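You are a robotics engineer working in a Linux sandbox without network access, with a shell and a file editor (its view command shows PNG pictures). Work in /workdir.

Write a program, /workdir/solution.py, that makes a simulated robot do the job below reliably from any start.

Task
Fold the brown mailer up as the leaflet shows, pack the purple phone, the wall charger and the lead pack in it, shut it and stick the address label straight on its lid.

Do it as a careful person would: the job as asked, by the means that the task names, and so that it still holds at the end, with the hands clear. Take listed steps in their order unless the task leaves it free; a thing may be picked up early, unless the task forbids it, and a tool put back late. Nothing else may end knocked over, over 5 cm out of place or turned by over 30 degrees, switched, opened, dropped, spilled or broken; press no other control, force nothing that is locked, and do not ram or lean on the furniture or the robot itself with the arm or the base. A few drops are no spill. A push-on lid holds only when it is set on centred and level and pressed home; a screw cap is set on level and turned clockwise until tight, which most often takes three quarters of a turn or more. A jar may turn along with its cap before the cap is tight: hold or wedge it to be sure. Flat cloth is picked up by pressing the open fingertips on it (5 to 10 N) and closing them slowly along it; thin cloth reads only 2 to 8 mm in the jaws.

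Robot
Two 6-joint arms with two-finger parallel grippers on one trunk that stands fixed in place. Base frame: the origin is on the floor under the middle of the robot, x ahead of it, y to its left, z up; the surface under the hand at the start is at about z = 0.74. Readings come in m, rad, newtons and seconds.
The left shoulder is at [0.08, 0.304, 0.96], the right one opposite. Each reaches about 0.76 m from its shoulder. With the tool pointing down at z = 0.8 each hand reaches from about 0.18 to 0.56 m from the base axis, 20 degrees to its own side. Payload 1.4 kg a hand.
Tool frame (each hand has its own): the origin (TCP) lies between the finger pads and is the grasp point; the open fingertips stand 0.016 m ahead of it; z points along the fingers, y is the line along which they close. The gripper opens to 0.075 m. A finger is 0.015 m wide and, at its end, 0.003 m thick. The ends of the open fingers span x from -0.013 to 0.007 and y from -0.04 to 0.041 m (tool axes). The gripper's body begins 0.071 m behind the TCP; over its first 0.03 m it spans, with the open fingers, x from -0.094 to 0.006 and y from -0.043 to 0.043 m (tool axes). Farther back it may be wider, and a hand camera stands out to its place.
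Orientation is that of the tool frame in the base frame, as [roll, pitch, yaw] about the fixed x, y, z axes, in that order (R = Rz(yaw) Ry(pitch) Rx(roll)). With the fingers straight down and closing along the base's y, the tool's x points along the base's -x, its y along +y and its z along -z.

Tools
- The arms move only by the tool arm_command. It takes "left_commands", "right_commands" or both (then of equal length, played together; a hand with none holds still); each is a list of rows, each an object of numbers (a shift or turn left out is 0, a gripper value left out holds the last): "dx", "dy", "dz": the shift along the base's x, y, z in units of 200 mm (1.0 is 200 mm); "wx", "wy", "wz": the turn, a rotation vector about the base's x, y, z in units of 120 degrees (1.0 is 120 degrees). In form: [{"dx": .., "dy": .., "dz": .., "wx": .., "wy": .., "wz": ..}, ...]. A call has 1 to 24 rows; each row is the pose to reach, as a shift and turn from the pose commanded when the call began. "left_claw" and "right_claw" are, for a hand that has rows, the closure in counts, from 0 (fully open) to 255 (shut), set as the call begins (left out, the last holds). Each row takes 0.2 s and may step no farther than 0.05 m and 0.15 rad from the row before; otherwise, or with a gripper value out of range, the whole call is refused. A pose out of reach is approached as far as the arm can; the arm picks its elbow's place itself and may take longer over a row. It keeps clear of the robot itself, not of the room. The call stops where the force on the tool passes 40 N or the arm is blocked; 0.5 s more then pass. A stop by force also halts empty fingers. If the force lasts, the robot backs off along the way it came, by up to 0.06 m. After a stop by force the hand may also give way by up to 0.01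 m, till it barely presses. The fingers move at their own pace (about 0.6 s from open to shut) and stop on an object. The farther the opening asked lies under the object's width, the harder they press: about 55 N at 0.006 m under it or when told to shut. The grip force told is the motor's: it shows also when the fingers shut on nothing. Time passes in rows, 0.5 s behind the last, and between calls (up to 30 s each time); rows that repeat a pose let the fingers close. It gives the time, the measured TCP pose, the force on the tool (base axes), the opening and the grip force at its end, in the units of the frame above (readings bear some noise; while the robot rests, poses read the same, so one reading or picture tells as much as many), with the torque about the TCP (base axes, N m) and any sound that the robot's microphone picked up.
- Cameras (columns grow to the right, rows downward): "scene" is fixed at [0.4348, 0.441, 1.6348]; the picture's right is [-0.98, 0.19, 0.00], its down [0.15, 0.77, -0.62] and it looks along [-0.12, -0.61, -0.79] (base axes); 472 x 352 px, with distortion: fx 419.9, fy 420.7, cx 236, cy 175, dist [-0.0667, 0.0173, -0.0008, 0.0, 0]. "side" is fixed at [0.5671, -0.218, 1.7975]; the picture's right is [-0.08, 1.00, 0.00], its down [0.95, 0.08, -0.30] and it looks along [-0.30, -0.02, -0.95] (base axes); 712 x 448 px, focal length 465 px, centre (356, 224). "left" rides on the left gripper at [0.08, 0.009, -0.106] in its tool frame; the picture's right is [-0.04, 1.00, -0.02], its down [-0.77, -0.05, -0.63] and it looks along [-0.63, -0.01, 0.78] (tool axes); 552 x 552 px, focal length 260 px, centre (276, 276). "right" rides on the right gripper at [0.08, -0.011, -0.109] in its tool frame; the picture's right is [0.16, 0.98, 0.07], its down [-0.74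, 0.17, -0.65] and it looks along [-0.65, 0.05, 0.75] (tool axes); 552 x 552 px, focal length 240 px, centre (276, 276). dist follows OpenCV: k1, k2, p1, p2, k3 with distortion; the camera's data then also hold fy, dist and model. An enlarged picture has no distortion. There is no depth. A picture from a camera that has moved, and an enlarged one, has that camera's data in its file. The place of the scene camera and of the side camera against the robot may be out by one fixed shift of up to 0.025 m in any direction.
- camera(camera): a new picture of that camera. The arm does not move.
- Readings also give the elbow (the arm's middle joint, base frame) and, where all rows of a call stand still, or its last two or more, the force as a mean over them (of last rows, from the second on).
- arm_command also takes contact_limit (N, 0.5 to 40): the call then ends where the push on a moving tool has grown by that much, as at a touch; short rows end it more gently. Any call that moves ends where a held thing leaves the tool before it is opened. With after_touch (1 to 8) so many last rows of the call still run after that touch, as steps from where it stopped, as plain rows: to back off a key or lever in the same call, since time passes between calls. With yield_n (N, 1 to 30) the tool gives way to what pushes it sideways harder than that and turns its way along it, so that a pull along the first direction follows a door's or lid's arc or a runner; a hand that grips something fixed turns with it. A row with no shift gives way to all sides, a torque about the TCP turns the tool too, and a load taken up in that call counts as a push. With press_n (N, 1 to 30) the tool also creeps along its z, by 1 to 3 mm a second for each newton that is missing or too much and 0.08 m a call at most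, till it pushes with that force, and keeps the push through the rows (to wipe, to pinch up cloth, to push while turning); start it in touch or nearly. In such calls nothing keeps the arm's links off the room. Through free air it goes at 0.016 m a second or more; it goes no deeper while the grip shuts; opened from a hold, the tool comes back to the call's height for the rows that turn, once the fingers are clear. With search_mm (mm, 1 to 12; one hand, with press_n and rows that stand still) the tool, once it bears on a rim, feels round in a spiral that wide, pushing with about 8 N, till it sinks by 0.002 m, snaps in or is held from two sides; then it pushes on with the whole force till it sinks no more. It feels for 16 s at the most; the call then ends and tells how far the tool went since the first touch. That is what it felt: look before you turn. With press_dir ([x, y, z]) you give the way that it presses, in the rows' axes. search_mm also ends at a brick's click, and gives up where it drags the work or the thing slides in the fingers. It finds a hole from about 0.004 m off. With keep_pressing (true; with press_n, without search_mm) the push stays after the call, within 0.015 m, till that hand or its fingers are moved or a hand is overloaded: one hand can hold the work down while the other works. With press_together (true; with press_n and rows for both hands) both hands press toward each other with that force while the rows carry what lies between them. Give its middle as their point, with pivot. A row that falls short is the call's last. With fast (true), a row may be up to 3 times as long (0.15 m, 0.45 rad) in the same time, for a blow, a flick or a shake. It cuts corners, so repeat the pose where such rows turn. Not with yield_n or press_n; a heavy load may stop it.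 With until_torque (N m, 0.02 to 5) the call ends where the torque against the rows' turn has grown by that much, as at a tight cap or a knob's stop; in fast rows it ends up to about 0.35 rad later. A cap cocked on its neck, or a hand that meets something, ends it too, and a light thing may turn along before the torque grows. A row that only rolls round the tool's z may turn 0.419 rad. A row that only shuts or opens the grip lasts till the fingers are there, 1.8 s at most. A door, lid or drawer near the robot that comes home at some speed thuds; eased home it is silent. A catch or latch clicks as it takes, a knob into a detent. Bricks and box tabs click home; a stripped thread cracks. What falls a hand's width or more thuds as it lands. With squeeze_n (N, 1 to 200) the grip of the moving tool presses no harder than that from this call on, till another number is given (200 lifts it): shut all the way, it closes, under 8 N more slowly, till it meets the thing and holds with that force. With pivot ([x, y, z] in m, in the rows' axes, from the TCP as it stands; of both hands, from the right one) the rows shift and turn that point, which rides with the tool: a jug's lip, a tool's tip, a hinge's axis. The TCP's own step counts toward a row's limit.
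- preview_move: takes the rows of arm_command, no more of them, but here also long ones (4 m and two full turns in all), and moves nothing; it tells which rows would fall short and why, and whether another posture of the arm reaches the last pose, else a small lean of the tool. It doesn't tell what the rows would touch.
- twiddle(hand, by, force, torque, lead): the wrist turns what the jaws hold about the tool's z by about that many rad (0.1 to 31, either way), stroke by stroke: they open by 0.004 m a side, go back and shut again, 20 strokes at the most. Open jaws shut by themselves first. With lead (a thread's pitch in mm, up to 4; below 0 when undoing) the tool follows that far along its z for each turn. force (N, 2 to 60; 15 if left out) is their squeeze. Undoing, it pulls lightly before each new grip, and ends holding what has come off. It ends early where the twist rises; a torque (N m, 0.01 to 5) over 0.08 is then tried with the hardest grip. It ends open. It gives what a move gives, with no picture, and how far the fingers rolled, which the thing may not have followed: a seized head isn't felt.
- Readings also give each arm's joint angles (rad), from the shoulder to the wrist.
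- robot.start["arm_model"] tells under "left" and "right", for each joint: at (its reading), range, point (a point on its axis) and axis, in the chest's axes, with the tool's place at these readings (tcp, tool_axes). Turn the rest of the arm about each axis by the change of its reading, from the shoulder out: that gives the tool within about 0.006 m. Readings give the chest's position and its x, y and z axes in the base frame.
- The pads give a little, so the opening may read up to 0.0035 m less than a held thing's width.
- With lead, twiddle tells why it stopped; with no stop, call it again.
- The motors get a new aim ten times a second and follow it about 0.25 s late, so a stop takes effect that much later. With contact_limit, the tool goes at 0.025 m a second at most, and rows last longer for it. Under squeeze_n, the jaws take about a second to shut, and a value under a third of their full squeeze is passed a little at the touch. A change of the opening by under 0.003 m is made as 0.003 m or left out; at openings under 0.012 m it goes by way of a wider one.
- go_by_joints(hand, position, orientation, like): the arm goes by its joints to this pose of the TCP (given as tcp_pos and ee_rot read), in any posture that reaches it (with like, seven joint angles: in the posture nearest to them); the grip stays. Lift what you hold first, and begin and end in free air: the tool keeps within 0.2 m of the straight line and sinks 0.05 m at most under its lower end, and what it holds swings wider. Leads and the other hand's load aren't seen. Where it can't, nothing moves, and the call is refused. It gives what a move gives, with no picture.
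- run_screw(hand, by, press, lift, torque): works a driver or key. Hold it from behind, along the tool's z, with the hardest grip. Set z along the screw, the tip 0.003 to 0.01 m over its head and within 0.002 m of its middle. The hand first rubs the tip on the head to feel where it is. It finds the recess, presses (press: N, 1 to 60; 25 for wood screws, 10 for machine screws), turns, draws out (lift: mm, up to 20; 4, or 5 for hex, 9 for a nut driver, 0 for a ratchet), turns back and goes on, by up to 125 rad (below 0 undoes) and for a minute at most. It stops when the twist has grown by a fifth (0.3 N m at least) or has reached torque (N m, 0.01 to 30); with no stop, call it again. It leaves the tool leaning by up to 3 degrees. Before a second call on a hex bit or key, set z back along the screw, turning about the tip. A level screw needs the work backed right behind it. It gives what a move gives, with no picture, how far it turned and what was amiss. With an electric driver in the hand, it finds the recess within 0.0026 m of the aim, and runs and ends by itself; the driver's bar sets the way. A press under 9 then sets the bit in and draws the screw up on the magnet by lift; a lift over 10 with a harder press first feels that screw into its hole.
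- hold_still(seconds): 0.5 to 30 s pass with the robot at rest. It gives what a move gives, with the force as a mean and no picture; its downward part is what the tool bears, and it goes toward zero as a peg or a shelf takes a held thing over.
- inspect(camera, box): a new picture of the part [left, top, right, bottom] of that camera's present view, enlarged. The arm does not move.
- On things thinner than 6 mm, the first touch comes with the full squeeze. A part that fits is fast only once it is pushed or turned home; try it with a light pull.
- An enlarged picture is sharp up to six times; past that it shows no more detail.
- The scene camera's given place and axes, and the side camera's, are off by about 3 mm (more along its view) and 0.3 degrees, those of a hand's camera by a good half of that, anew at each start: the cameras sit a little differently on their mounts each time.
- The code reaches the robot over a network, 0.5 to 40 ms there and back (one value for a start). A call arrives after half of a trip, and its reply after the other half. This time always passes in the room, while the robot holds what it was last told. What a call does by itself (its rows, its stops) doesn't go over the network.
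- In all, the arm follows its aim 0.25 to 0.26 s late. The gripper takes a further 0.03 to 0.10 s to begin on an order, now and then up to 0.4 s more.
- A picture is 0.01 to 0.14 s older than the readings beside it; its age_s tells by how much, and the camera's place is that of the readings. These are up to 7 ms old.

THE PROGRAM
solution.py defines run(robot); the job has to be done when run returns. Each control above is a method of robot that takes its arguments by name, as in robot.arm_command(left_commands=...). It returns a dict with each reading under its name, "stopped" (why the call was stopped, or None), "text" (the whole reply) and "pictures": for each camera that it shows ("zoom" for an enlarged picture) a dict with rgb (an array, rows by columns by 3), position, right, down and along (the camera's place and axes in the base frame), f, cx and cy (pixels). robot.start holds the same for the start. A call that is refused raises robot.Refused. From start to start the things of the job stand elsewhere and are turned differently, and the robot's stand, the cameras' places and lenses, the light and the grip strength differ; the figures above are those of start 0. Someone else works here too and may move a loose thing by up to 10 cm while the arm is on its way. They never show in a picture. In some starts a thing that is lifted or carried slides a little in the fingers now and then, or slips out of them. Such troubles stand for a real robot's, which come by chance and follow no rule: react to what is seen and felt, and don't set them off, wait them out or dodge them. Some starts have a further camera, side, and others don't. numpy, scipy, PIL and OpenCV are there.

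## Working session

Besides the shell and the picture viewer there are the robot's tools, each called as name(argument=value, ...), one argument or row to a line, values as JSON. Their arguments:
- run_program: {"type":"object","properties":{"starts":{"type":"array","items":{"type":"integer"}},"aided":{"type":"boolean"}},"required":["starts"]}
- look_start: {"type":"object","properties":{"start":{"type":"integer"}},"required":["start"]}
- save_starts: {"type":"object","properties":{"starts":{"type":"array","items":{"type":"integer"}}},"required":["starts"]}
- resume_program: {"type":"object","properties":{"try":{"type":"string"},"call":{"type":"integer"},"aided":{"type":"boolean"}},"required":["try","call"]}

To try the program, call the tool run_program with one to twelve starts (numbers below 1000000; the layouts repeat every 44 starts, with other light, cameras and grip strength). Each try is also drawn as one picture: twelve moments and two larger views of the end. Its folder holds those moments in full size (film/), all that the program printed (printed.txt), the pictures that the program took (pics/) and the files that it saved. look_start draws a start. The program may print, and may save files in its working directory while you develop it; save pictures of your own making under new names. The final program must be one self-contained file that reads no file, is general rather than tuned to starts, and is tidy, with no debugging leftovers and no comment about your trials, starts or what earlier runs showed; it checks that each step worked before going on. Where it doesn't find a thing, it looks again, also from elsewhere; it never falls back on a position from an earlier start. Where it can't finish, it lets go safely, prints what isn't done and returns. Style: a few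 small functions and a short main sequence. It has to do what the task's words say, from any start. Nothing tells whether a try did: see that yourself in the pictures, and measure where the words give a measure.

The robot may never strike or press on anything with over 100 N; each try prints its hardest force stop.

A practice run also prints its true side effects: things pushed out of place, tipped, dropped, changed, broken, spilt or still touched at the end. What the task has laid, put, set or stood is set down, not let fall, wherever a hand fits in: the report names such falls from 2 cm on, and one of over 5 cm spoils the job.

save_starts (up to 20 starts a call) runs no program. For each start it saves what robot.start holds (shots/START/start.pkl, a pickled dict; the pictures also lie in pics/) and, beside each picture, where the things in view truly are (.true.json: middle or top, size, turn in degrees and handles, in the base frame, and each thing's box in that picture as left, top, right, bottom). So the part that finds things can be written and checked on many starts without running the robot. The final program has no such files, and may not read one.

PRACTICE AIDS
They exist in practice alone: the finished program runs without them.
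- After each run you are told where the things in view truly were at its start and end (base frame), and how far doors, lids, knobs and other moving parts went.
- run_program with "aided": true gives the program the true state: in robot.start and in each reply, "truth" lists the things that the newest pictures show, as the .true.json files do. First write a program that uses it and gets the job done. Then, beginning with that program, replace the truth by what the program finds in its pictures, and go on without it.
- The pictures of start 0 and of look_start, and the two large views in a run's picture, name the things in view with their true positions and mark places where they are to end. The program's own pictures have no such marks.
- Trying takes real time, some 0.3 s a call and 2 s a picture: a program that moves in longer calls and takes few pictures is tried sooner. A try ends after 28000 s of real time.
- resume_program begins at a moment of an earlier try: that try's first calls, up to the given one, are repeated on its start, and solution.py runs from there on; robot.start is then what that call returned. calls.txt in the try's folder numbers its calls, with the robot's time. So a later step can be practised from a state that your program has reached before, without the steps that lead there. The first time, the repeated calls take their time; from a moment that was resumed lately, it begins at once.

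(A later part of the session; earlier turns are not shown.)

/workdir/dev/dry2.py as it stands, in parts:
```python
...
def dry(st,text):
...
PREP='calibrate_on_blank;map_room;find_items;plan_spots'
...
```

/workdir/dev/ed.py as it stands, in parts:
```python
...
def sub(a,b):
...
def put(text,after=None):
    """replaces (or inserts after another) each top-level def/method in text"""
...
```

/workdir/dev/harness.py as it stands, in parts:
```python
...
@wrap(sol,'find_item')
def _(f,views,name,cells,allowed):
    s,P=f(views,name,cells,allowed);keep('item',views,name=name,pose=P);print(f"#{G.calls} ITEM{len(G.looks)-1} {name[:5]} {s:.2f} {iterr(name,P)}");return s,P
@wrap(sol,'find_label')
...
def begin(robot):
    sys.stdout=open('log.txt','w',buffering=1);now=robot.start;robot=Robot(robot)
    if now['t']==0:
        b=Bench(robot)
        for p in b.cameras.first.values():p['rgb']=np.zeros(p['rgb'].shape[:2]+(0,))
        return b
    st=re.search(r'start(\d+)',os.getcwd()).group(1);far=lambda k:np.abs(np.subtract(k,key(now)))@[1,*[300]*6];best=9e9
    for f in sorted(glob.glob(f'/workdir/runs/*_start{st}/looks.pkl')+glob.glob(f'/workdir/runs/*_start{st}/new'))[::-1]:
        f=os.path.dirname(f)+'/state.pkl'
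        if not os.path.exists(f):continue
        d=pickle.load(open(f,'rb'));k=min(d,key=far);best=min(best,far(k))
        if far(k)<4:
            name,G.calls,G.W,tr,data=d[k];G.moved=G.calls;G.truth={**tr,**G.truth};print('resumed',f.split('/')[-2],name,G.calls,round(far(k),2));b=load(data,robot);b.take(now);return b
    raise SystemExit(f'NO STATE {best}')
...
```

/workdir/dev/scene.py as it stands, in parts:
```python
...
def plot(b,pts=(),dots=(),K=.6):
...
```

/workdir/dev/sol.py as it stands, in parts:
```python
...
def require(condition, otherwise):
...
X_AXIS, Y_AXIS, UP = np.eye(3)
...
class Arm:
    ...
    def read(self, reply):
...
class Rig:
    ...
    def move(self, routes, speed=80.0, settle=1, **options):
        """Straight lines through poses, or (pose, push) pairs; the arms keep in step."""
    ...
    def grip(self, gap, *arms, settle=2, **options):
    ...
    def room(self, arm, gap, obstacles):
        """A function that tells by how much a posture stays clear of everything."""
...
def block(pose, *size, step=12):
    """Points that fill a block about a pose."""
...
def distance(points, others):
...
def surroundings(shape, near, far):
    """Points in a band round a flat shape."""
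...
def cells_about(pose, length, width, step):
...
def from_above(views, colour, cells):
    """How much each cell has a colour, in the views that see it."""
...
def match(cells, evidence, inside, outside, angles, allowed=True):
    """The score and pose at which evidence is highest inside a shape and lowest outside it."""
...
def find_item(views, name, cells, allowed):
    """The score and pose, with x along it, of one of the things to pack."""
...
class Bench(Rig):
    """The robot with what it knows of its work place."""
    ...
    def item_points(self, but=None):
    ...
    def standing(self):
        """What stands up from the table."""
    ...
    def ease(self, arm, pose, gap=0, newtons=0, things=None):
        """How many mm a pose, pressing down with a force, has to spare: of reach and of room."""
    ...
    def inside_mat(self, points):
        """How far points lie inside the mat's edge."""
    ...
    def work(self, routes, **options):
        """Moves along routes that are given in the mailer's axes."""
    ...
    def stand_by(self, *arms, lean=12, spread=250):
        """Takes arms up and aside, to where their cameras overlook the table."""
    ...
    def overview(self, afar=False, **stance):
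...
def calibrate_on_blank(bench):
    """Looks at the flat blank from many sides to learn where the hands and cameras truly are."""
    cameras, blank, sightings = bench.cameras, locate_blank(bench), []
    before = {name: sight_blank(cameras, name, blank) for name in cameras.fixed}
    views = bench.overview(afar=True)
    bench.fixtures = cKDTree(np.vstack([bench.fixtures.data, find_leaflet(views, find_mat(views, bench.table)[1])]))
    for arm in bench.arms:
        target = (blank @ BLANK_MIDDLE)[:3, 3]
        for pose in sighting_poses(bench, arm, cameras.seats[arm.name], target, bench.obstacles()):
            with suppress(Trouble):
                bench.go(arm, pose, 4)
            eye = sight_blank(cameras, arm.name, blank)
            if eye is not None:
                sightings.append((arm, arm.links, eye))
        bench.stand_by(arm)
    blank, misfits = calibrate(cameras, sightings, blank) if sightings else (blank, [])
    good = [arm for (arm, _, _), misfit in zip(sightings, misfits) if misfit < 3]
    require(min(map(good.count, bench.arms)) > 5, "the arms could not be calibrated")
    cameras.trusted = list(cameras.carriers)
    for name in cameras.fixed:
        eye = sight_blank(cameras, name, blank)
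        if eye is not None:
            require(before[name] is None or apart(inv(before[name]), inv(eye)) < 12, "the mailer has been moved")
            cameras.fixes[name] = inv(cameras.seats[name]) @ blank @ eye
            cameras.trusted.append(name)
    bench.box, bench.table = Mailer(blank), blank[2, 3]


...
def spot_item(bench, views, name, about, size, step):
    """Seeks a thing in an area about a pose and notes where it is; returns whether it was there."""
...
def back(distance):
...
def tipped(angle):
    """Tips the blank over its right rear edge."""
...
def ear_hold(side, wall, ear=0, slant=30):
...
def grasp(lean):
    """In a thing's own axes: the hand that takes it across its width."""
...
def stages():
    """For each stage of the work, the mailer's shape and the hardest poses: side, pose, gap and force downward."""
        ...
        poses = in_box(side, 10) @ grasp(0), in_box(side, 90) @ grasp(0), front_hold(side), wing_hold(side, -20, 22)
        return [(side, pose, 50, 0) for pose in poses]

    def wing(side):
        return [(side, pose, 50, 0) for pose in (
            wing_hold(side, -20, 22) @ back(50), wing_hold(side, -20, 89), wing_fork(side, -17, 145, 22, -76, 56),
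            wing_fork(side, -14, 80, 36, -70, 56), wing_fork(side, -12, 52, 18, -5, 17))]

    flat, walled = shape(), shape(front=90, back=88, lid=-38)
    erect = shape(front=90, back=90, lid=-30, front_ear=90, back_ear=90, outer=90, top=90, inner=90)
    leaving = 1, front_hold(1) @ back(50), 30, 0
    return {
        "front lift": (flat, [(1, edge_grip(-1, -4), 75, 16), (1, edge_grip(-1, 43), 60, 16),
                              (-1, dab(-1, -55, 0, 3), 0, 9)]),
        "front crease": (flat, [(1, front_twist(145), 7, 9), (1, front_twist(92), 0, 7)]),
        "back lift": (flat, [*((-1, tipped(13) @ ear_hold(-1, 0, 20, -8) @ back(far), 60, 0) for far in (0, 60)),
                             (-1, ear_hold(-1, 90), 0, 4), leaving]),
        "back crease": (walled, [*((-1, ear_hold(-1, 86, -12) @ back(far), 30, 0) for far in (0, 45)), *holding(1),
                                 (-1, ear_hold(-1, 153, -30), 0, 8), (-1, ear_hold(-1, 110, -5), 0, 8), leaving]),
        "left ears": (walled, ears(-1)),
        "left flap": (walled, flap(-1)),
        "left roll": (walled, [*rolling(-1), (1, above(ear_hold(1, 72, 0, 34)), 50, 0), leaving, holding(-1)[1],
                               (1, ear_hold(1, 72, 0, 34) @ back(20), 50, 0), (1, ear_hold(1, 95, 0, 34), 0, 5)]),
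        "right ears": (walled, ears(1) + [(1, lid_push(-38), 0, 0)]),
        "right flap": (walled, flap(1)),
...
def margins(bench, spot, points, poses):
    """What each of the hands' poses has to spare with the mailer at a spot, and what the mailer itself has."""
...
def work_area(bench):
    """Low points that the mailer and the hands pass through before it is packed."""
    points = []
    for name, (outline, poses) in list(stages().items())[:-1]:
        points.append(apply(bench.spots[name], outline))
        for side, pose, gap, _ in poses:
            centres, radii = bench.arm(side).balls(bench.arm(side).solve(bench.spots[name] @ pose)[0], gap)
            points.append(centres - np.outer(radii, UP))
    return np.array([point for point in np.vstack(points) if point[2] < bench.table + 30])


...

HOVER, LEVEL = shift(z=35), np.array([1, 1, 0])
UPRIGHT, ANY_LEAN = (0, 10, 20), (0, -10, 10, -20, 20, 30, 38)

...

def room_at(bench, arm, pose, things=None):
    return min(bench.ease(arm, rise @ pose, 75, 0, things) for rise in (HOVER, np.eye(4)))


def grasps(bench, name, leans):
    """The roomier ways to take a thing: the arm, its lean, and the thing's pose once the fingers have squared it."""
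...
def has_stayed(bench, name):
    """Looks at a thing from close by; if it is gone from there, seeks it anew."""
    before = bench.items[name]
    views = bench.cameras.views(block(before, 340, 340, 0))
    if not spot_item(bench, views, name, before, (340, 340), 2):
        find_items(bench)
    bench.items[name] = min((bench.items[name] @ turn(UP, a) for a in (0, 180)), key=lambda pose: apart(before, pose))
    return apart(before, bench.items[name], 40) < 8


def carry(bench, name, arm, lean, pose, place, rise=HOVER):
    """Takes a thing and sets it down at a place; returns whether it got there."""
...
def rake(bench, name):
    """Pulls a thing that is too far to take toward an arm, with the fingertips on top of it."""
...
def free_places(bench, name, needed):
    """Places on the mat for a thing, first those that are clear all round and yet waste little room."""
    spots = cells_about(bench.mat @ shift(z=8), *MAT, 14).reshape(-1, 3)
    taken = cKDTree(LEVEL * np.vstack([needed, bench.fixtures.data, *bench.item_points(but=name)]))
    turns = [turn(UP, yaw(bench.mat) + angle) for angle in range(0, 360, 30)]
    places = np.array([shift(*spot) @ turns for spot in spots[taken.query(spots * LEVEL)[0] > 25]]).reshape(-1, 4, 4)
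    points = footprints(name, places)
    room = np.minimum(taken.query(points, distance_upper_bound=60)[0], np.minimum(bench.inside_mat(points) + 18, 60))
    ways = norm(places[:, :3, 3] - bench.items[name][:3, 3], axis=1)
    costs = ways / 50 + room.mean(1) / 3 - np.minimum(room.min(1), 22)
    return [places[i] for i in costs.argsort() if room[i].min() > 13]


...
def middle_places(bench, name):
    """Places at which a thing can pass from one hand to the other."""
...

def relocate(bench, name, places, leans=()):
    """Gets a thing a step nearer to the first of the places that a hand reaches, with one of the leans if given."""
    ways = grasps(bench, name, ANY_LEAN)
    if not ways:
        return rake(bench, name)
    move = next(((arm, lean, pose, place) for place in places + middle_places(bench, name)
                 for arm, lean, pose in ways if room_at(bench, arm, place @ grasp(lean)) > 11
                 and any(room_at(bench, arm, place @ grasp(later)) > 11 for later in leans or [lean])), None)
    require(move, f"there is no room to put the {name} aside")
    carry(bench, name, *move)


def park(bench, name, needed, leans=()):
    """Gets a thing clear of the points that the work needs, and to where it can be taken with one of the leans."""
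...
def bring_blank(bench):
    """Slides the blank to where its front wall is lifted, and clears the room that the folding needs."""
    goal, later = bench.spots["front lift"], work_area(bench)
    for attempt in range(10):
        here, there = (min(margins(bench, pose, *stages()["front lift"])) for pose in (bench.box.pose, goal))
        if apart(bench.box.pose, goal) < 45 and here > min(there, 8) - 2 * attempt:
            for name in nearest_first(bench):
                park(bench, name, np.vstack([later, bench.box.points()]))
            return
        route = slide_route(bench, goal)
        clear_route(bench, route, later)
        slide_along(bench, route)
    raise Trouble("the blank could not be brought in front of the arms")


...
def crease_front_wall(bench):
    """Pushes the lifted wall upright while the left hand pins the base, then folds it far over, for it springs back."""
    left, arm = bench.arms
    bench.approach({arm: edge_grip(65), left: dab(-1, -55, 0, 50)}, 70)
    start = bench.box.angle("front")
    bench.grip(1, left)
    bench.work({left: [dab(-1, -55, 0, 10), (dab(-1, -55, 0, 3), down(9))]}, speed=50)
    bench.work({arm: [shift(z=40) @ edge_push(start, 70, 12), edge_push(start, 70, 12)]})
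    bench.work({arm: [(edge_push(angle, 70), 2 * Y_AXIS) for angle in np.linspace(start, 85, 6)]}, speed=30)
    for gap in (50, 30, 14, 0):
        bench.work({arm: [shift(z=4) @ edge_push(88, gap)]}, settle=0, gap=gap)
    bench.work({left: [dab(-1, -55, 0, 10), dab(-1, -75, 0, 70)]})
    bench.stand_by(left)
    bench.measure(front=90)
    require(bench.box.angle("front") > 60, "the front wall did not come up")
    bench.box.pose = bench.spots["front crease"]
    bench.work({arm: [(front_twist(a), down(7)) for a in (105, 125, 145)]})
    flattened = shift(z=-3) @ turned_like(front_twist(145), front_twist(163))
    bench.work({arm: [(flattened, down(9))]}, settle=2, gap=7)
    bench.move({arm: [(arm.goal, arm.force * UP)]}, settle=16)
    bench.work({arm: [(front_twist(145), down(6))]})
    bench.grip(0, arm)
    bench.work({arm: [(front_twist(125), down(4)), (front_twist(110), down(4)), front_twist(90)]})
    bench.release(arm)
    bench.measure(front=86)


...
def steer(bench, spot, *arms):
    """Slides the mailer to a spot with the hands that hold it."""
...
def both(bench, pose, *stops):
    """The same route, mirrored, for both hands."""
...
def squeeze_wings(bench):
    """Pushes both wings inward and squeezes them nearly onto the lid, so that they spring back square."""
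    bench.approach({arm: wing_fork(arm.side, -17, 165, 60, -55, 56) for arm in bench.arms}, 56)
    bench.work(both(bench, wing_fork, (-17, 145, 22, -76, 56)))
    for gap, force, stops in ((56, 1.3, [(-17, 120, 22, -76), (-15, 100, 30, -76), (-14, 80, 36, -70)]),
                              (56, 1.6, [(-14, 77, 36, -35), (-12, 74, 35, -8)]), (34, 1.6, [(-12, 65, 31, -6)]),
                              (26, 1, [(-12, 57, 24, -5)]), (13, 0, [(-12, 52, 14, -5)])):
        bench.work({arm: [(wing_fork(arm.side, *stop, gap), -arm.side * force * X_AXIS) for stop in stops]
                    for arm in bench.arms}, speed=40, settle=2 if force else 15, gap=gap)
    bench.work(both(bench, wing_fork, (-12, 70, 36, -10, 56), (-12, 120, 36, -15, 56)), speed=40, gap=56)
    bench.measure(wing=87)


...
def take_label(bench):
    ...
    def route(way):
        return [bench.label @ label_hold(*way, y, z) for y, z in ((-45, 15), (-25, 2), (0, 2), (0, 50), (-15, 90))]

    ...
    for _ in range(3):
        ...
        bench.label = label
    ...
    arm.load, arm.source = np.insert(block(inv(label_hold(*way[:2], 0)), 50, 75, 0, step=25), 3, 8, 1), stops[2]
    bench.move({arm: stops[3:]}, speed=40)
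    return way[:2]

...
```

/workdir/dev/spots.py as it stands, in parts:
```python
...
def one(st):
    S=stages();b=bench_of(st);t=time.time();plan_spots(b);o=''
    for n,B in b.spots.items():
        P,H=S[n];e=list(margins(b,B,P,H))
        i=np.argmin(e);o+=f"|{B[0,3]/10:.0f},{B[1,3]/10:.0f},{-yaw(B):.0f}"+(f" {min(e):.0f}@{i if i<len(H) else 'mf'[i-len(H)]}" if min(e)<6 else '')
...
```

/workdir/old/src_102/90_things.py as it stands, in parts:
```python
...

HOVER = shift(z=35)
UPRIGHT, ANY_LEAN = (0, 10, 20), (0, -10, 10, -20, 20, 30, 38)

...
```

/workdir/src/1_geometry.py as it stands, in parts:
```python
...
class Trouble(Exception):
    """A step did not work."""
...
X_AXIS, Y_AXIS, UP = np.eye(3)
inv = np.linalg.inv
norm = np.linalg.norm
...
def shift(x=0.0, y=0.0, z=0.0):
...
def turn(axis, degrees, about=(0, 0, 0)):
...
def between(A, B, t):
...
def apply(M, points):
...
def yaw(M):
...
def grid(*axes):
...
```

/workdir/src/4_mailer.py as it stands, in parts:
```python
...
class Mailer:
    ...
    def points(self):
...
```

```bash
cd /workdir && ./py - <<'E'
from ed import *
put('''def find_item(views, name, cells, allowed, *more):
    """The score and pose, with x along it, of one of the things to pack, by its colour and any more that are given."""
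    colour, length, width, _ = ITEMS[name]
    shape = block(np.eye(4), length - 2, width - 2, 0, step=2)
    evidence = np.mean([np.minimum(from_above(views, kind, cells - 6 * UP), from_above(views, kind, cells + 6 * UP))
                        for kind in (colour, *more)], 0)
    return match(cells, evidence, shape, surroundings(shape, 2, 12), range(0, 180, 3), allowed)
''')
put('''def spot_item(bench, views, name, cells, before):
    """Seeks a thing on the mat, else beside it near where it was; notes its pose and returns whether it was found."""
    cells = cells * LEVEL + (bench.table + 8) * UP
    free = distance(cells, np.vstack([bench.fixtures.data, *bench.item_points(but=name)])) > 15
    score, pose = find_item(views, name, cells, free & (bench.inside_mat(cells) > -10), "thing")
    found = score > 0.35
    if before is not None and not (found and bench.inside_mat(pose[:3, 3]) > -5):
        score, pose = find_item(views, name, cells, free & (norm(cells - before[:3, 3], axis=2) < 125))
        found = score > (0.15 if name == "phone" else 0.4)
    if found:
        bench.items[name] = pose
    return found


def find_items(bench):
    """Finds the things that are still to be packed."""
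    views, before, cells = [], bench.items, cells_about(bench.mat, *MAT + 300, 3)
    for stance in STANCES:
        views += bench.overview(**stance)
        bench.items = {}
        missing = [name for name in ITEMS
                   if name not in bench.packed and not spot_item(bench, views, name, cells, before.get(name))]
        bench.items = before | bench.items
        if not missing:
            return
    raise Trouble("not found: " + ", ".join(missing))
''')
sub("spot_item(bench, views, name, before, (340, 340), 2)","spot_item(bench, views, name, cells_about(before, 340, 340, 2), before)")
sub("HOVER, LEVEL = shift(z=35), np.array([1, 1, 0])\n","HOVER = shift(z=35)\n")
sub('''min(margins(bench, pose, *stages()["front lift"])) for pose in (bench.box.pose, goal))''','''min(margins(bench, pose, *stages()["front lift"], [])) for pose in (bench.box.pose, goal))''')
put('''def margins(bench, spot, points, poses, way):
    """What each of the hands' poses has to spare with the mailer at a spot, and the mailer itself on its way there."""
    yield from (bench.ease(bench.arm(side), spot @ pose, *rest) for side, pose, *rest in poses)
    yield bench.inside_mat(apply(spot, [(x, points[:, 1].min(), 0) for x in (0, 60)])).min()
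    for pose in way:
        gap = bench.fixtures.query(apply(pose, points), distance_upper_bound=30)[0].min()
        yield min(gap - 8, 4 * gap - 50)


def choose_spot(bench, last, stage):
    """The mailer's pose, near the middle and the last spot if there is one, at which the hands' poses are easiest."""
    middle = shift(385, 0, bench.table) @ turn(UP, -90)
    near = middle if last is None else between(last, middle, 0.5)
    spots = grid(range(280, 450, 10), range(-120, 170, 20), range(-130, -45, 5)).reshape(-1, 3)
    costs = norm((spots - (*near[:2, 3], yaw(near))) * (1, 1, 3), axis=1) / 20
    best = (-np.inf, None)
    for cost, (x, y, angle) in zip(np.sort(costs), spots[costs.argsort()]):
        spot, least = shift(x, y, bench.table) @ turn(UP, angle), AMPLE
        if AMPLE - cost <= best[0]:
            break
        way = [spot] if last is None else (between(last, spot, t) for t in (1, 0.5, 0.75, 0.25))
        if all((least := min(least, margin)) - cost > best[0] for margin in margins(bench, spot, *stage, way)):
            best = least - cost, spot
    return best[1]


def plan_spots(bench):
    """The arms' reach is short, so the mailer is moved a little from stage to stage."""
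    spot = None
    for name, stage in stages().items():
        spot = bench.spots[name] = choose_spot(bench, spot, stage)
''')
sub('''    for arm in bench.arms:
        bench.go(arm, HOVER @ poses[arm][0], 1)
''','''    bench.stand_by(bench.right, **ASIDE)
    for arm in bench.arms:
        bench.go(arm, HOVER @ poses[arm][0], 1)
''')
sub('''    bench.work(both(bench, wing_fork, (-12, 70, 36, -10, 56), (-12, 120, 36, -15, 56)), speed=40, gap=56)
''','''    bench.work(both(bench, wing_fork, (-12, 60, 32, -5, 45)), speed=60, gap=45)
    bench.work(both(bench, wing_fork, (-12, 72, 60, -5, 75), (-12, 125, 58, -10, 75)), speed=60, gap=75)
''')
sub("((-45, 15), (-25, 2), (0, 2), (0, 50), (-15, 90))","((-45, 15), (-25, 2), (0, 3), (3, 10), (0, 50), (-15, 90))")
sub('''    bench.grip(0, arm)
    arm.load, arm.source = np.insert(block(inv(label_hold''','''    bench.move({arm: [stops[3]]}, speed=20, gap=17)
    for gap in (13, 6, 0):
        bench.grip(gap, arm, settle=1)
    arm.load, arm.source = np.insert(block(inv(label_hold''')
sub("bench.move({arm: stops[3:]}, speed=40)","bench.move({arm: stops[4:]}, speed=40)")
E
sed -n 24,32p src/1_geometry.py; ./show edge_grip >/dev/null; grep -n '"wing"' src/4_mailer.py | head -3
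```

```text
# ---------------------------------------------------------------- geometry

X_AXIS, Y_AXIS, UP = np.eye(3)
inv = np.linalg.inv
norm = np.linalg.norm
rad = np.radians


9:          "wing": ("lid", -Y_AXIS, (82.4, 0)), "outer": ("base", -Y_AXIS, (90.7, 0)),
19:            "wing": [(82.4, 120.4), (91, 121.3), (98.5, 124.2), (108.7, 131.2), (119.6, 142.3), (128, 153),
```

```bash
cd /workdir && ./py - <<'E'
from ed import *
sub("X_AXIS, Y_AXIS, UP = np.eye(3)\n","X_AXIS, Y_AXIS, UP = np.eye(3)\nLEVEL = X_AXIS + Y_AXIS\n")
E
sed -i 's/^def _(f,views,name,cells,allowed):/def _(f,views,name,*a):/; s/s,P=f(views,name,cells,allowed)/s,P=f(views,name,*a)/' dev/harness.py
sed -i "s/P,H=S\[n\];e=list(margins(b,B,P,H))/P,H=S[n];e=list(margins(b,B,P,H,[B]+[between(L,B,t) for t in(.25,.5,.75)]));L=B/; s/'mf'\[/'mfwww'[/; s/plan_spots(b);o=''/plan_spots(b);o='';L=b.spots['front lift']/" dev/spots.py
./build; ./py dev/spots.py 8 10 19 30 25 39 21 18 31 34 15 5 33 24
```

```text
8 10s |38,4,95|38,4,100|38,4,95|33,2,85|35,2,90|37,2,95|35,10,105|38,14,80|37,2,95|38,0,90|38,0,90
10 20s |33,6,70|33,6,90|33,6,90|36,10,70|36,6,80|36,6,90|39,14,85|40,12,85|39,16,60 0@1|36,6,75|39,4,85
19 3s |36,4,85|35,8,90|36,4,85|35,2,80|36,2,85|37,2,90|35,2,110|35,-2,100|36,2,90|37,2,90|38,2,90
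30 44s |33,12,70|33,10,90|33,10,90|41,16,60|40,14,75|39,14,85|44,16,90 5@7|41,16,85|36,16,95 -6@1|34,6,90|37,4,90
25 9s |33,4,65|32,4,85|33,4,85|35,4,80|37,4,85|38,4,85|39,10,85|39,10,85|39,16,65|36,6,75|40,4,85
39 9s |34,4,75|35,6,90|34,4,90|37,8,70|38,6,80|38,6,85|39,8,85|39,10,90|41,14,60|36,6,70|38,2,85
21 17s |32,12,65|28,12,80|29,8,80|34,4,80|36,2,85|37,2,90|36,2,110|34,8,90|37,14,90|37,4,90|40,2,90
18 14s |33,14,70|28,14,80 5@w|29,8,85|34,4,80|36,2,85|37,2,90|38,0,90|38,0,90|38,0,90|38,0,90|40,0,90
31 19s |32,12,65|29,16,80 -13@m|30,14,60|35,6,75|37,2,80|38,2,85|38,0,85|38,0,85|41,4,75|40,2,80|39,0,85
34 6s |36,0,90|35,2,90|36,0,90|35,0,85|36,0,90|36,0,90|34,4,110|40,12,80|38,2,95|38,2,90|39,2,90
15 5s |37,2,90|38,2,95|38,2,95|36,2,80|37,2,85|38,2,85|37,8,80|38,8,85|38,16,85|35,6,85|40,4,85
5 12s |31,-4,65|28,6,80|30,4,90|33,2,85|36,2,85|37,2,90|37,2,95|35,6,90|37,2,90|38,0,90|39,0,95
33 15s |35,-6,70|36,-8,95|35,-6,85|37,-4,85|38,-2,85|38,0,85|38,2,85|38,2,85|38,2,90|38,0,90|39,0,90
24 9s |37,0,85|37,2,95|36,0,60|37,0,75|38,0,80|38,0,85|38,0,85|38,0,85|37,2,85|38,0,85|39,0,90
```

```bash
cd /workdir && ./py - <<'E'
from ed import *
sub('"front crease": (flat,','"front crease": (fronted,')
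sub('''"back lift": (flat, [*((-1, tipped(13) @ ear_hold(-1, 0, 20, -8) @ back(far), 60, 0) for far in (0, 60)),
                             (-1,''','''"back lift": (fronted, [*((-1, tipped(13) @ ear_hold(-1, 0, 20, -8) @ back(far), 60, 0) for far in (0, 60)),
                                (-1,''')
sub("flat, walled = shape(), shape(front=90, back=88, lid=-38)","flat, fronted, walled = shape(), shape(front=90), shape(front=90, back=88, lid=-38)")
E
./build; ./py dev/spots.py 30 21 18 31 5 33
```

```text
30 43s |33,12,70|32,10,85|31,8,95|40,16,60|39,14,75|39,14,85|44,16,90 5@7|41,16,85|36,16,95 -6@1|34,6,90|37,4,90
21 17s |32,12,65|28,12,80|29,8,80|34,4,80|36,2,85|37,2,90|36,2,110|34,8,90|37,14,90|37,4,90|40,2,90
18 14s |33,14,70|28,14,80 5@w|29,8,85|34,4,80|36,2,85|37,2,90|38,0,90|38,0,90|38,0,90|38,0,90|40,0,90
31 15s |32,12,65|28,16,80 2@0|29,6,85|33,2,85|36,2,85|37,2,90|38,0,90|38,0,90|41,4,75|40,2,80|39,0,85
5 10s |31,-4,65|28,-2,80|30,-2,90|34,-2,90|36,-2,90|37,0,90|36,0,95|34,-4,100|36,-2,90|37,0,90|39,0,95
33 3s |35,-6,70|34,-4,90|34,-2,90|35,-2,90|37,-2,90|38,0,90|38,2,90|38,2,90|38,0,90|38,0,90|39,0,90
```

```bash
cd /workdir && ./py - <<'E'
from ed import *
sub('''    bench.box.pose = bench.spots["front crease"]
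''','''    steer(bench, "front crease", arm)
''')
E
./do "JOBS"; ./py dev/dry2.py ALL 0 18 30 31; cp -r src old/src_105
```

```text
0 RLRsRRRR  
18 LLLsssRRRRrrrRRRRRRRRR BOXl rake16 -15; BOXl rake13 -14; BOXr carry13 -7; BOXr carry15 -3 !the charger could not be put aside @park6
30 LsLLL FIXr fold_ear7 -3; FIXr lift_side_6 -1; ITEMl raise_back13 -0; ITEMl raise_back10 -0 
31 LLLssRRsRRRLL  
```

```bash
cd /workdir && cat > /tmp/a.py <<'E'
from dry2 import *
import scene
b=dry(18,PREP+';raise_front_wall;raise_back_wall;fold_left_side;fold_right_side;place_for_packing')
for n in b.items:print(n,[(a.name[0],l) for a,l,p in grasps(b,n,ANY_LEAN)])
cv2.imwrite('/tmp/m.png',scene.plot(b,b.needed,K=.5))
E
./py /tmp/a.py
```

```text
18 LLLsssRRR  
lead pack []
charger [('r', 30), ('r', 38)]
phone [('r', 0), ('r', 10), ('r', 20)]
```

View /tmp/m.png

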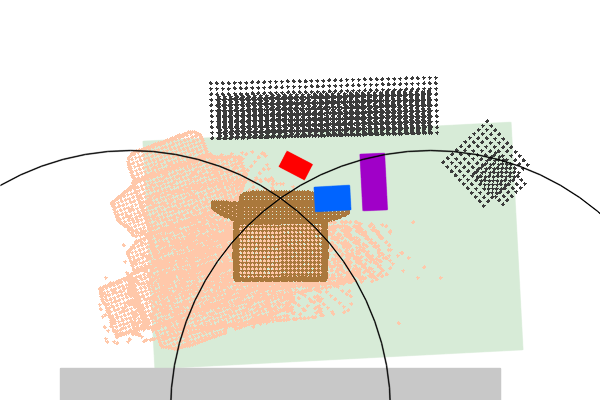

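```bash
cd /workdir && ./py - <<'E'
from ed import *
sub('''    """Low points that the mailer and the hands pass through before it is packed."""
    points = []
''','''    """Low points that the mailer and the hands pass through before it is packed, or that its open lid will screen."""
    points = [block(bench.spots["packing"] @ shift(y=100), 350, 440, 0)]
''')
sub('''    ways = norm(places[:, :3, 3] - bench.items[name][:3, 3], axis=1)
    costs = ways / 50 + room.mean(1) / 3 - np.minimum(room.min(1), 22)
''','''    reach = distance(places[:, :2, 3], [arm.points[0, :2] for arm in bench.arms])
    costs = np.maximum(np.abs(reach - 330), 70) / 10 + room.mean(1) / 6 - np.minimum(room.min(1), 28)
''')
sub('"""Places on the mat for a thing, first those that are clear all round and yet waste little room."""','"""Places on the mat for a thing: first those in easy reach that are clear all round, yet waste little room."""')
E
./do "JOBS"; (./py dev/dry2.py "quick;raise_front_wall;raise_back_wall;fold_left_side;fold_right_side;place_for_packing;pack;fold_wings;fold_tuck;shut_lid;stick_label" > /tmp/dry.txt 2>&1 &) ; sleep 560; sort -n /tmp/dry.txt | tr '\n' '|'
```

```text
0 RLRsRRRR  |1 sLLL  |2 RRLsssRRRR  |3 RRLsRRRR  |4 RsLLLR  |5 LsLsLLL  |6 LLsRRLR  |7 RLrrRsRLR  |8 LsLRLL  |9 LLsrLRLL  |10 sLLLLL FIXr lift_side_6 -0; BEAMl lift_side_7 13 |11 LsLLLLL  |12 RRLsRRRR  |13 LLsRLRRL  |14 RLRsRRR  |15 LLsLLRR  |16 LsLLLLL  |17 LLsLLL ITEMl raise_back10 -1; ITEMl raise_back13 -1 |18 LLLsssRRRRRR  |19 LsLLLL  |20 LLsrLLLR  |21 LRLsRRRRR BEAMr carry15 15 |22 sLLLLL ITEMl lift_back_11 -1; ITEMl steer5 -0; ITEMl raise_back13 1; ITEMl raise_back10 2 |23 RRrLsRRRR  |24 LRsRLRRL  |25 RssLLLRLR  |26 LsLRRLL  |27 RLRsRRRR  |28 RLRsRRRR  |29 LLsLLRL  |30 LsLLL FIXr fold_ear7 -3; FIXr lift_side_6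 -1; ITEMl raise_back13 -0; ITEMl raise_back10 -0 |31 RLLssRRsRRR  |
```

```bash
cd /workdir && sleep 200; sort -n /tmp/dry.txt | tail -12 | tr '\n' '|'; ls shots/*/pics/*side.png | wc -l; sed -n 71,116p src/3_cameras.py
```

```text
32 RLsrLRLL  |33 sLLLLLLL  |34 LLLLLL  |35 RsLRLL  |36 LLsLLR  |37 LLsLLLL  |38 RLsRLL  |39 LsLLLLLL ITEMl raise_back13 2 |40 LrLsRRrrLR BOXl rake16 -0 |41 LsLLLLL  |42 LLLsRRRRR BOXr carry17 -6; BOXr carry19 -6; BOXr carry20 0; BEAMl carry17 14 |43 LLsRLLRRR  |60
def told_pose(picture):
    axes = Rotation.from_matrix(np.transpose([picture[key] for key in ("right", "down", "along")]))
    return frame(axes.as_matrix(), np.array(picture["position"]) * 1e3)


class Cameras:
    """Takes pictures and puts right what the cameras' data are out by."""

    def __init__(self, rig):
        self.rig = rig
        self.first = rig.robot.start["pictures"]
        self.carriers = {arm.name: arm for arm in rig.arms}
        self.fixed = [name for name in self.first if name not in self.carriers]
        self.trusted = list(self.first)
        self.tints = {name: np.zeros(3) for name in self.first}
        self.fixes = {name: np.eye(4) for name in self.first}
        self.seats = {name: told_pose(picture) for name, picture in self.first.items()}
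        for name, arm in self.carriers.items():
            self.seats[name] = inv(arm.tcp @ TIP) @ self.seats[name]

    def pose(self, name):
        carrier = self.carriers[name].pose if name in self.carriers else np.eye(4)
        return carrier @ self.seats[name] @ self.fixes[name]

    def look(self, name, points=None):
        """A new view, enlarged on the given points."""
        first = self.first[name]
        size = np.array(first["rgb"].shape[1::-1])
        low, high = 0 * size, size
        if points is not None:
            local = apply(inv(self.pose(name)), points)
            pixels = (first["cx"], first["cy"]) + first["f"] * local[:, :2] / np.maximum(local[:, 2:], 1)
            low = np.clip(pixels.min(0) - 16, 0, size - 40)
            high = np.clip(pixels.max(0) + 16, low + 40, size)
        picture = self.rig.robot.inspect(camera=name, box=[int(v) for v in (*low, *high)])["pictures"]["zoom"]
        if name in self.carriers:
            self.carriers[name].locate(told_pose(picture) @ inv(TIP @ self.seats[name]))
        balls = [np.concatenate(parts) for parts in zip(*(arm.balls(arm.q, arm.gap) for arm in self.rig.arms))]
        return View(picture, self.pose(name), self.tints[name], balls)

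    def views(self, points, afar=False):
        """New views from all cameras, or only from the fixed ones; these are enlarged on the points."""
        return [self.look(name, points if name in self.fixed else None)
                for name in self.trusted if name in self.fixed or not afar]
```

```bash
cd /workdir && ./py - <<'E'
from ed import *
put('''def relocate(bench, name, places, leans=()):
    """Gets a thing a step nearer to the first of the places that a hand reaches, with one of the leans if given."""
    def reaches(arm, place, lean):
        return room_at(bench, arm, place @ grasp(lean), things) > 11

    ways, things = grasps(bench, name, ANY_LEAN), cKDTree(bench.standing())
    if not ways:
        return rake(bench, name)
    move = next(((arm, lean, pose, place) for place in places + middle_places(bench, name) for arm, lean, pose in ways
                 if reaches(arm, place, lean) and any(reaches(arm, place, later) for later in leans or [lean])), None)
    require(move, f"there is no room to put the {name} aside")
    carry(bench, name, *move)
''')
sub("def room_at(bench, arm, pose, things=None):","def room_at(bench, arm, pose, things):")
E
python3 - <<'E'
s=open('/workdir/dev/harness.py').read()
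s=s.replace("""    if now['t']==0:
        b=Bench(robot)
""","""    if now['t']==0:
        if re.search(r'start2\\d\\d$',os.getcwd()):now['pictures'].pop('side',0)
        b=Bench(robot)
""")
open('/workdir/dev/harness.py','w').write(s)
E
./do "JOBS"; ./py dev/dry2.py "quick;raise_front_wall;raise_back_wall;fold_left_side;fold_right_side;place_for_packing;pack" 42 40
```

```text
40 LrLsRRrrLR BOXl rake16 -0 
42 LLLsRRRLL BEAMl carry17 14; BEAMl carry19 14 
```

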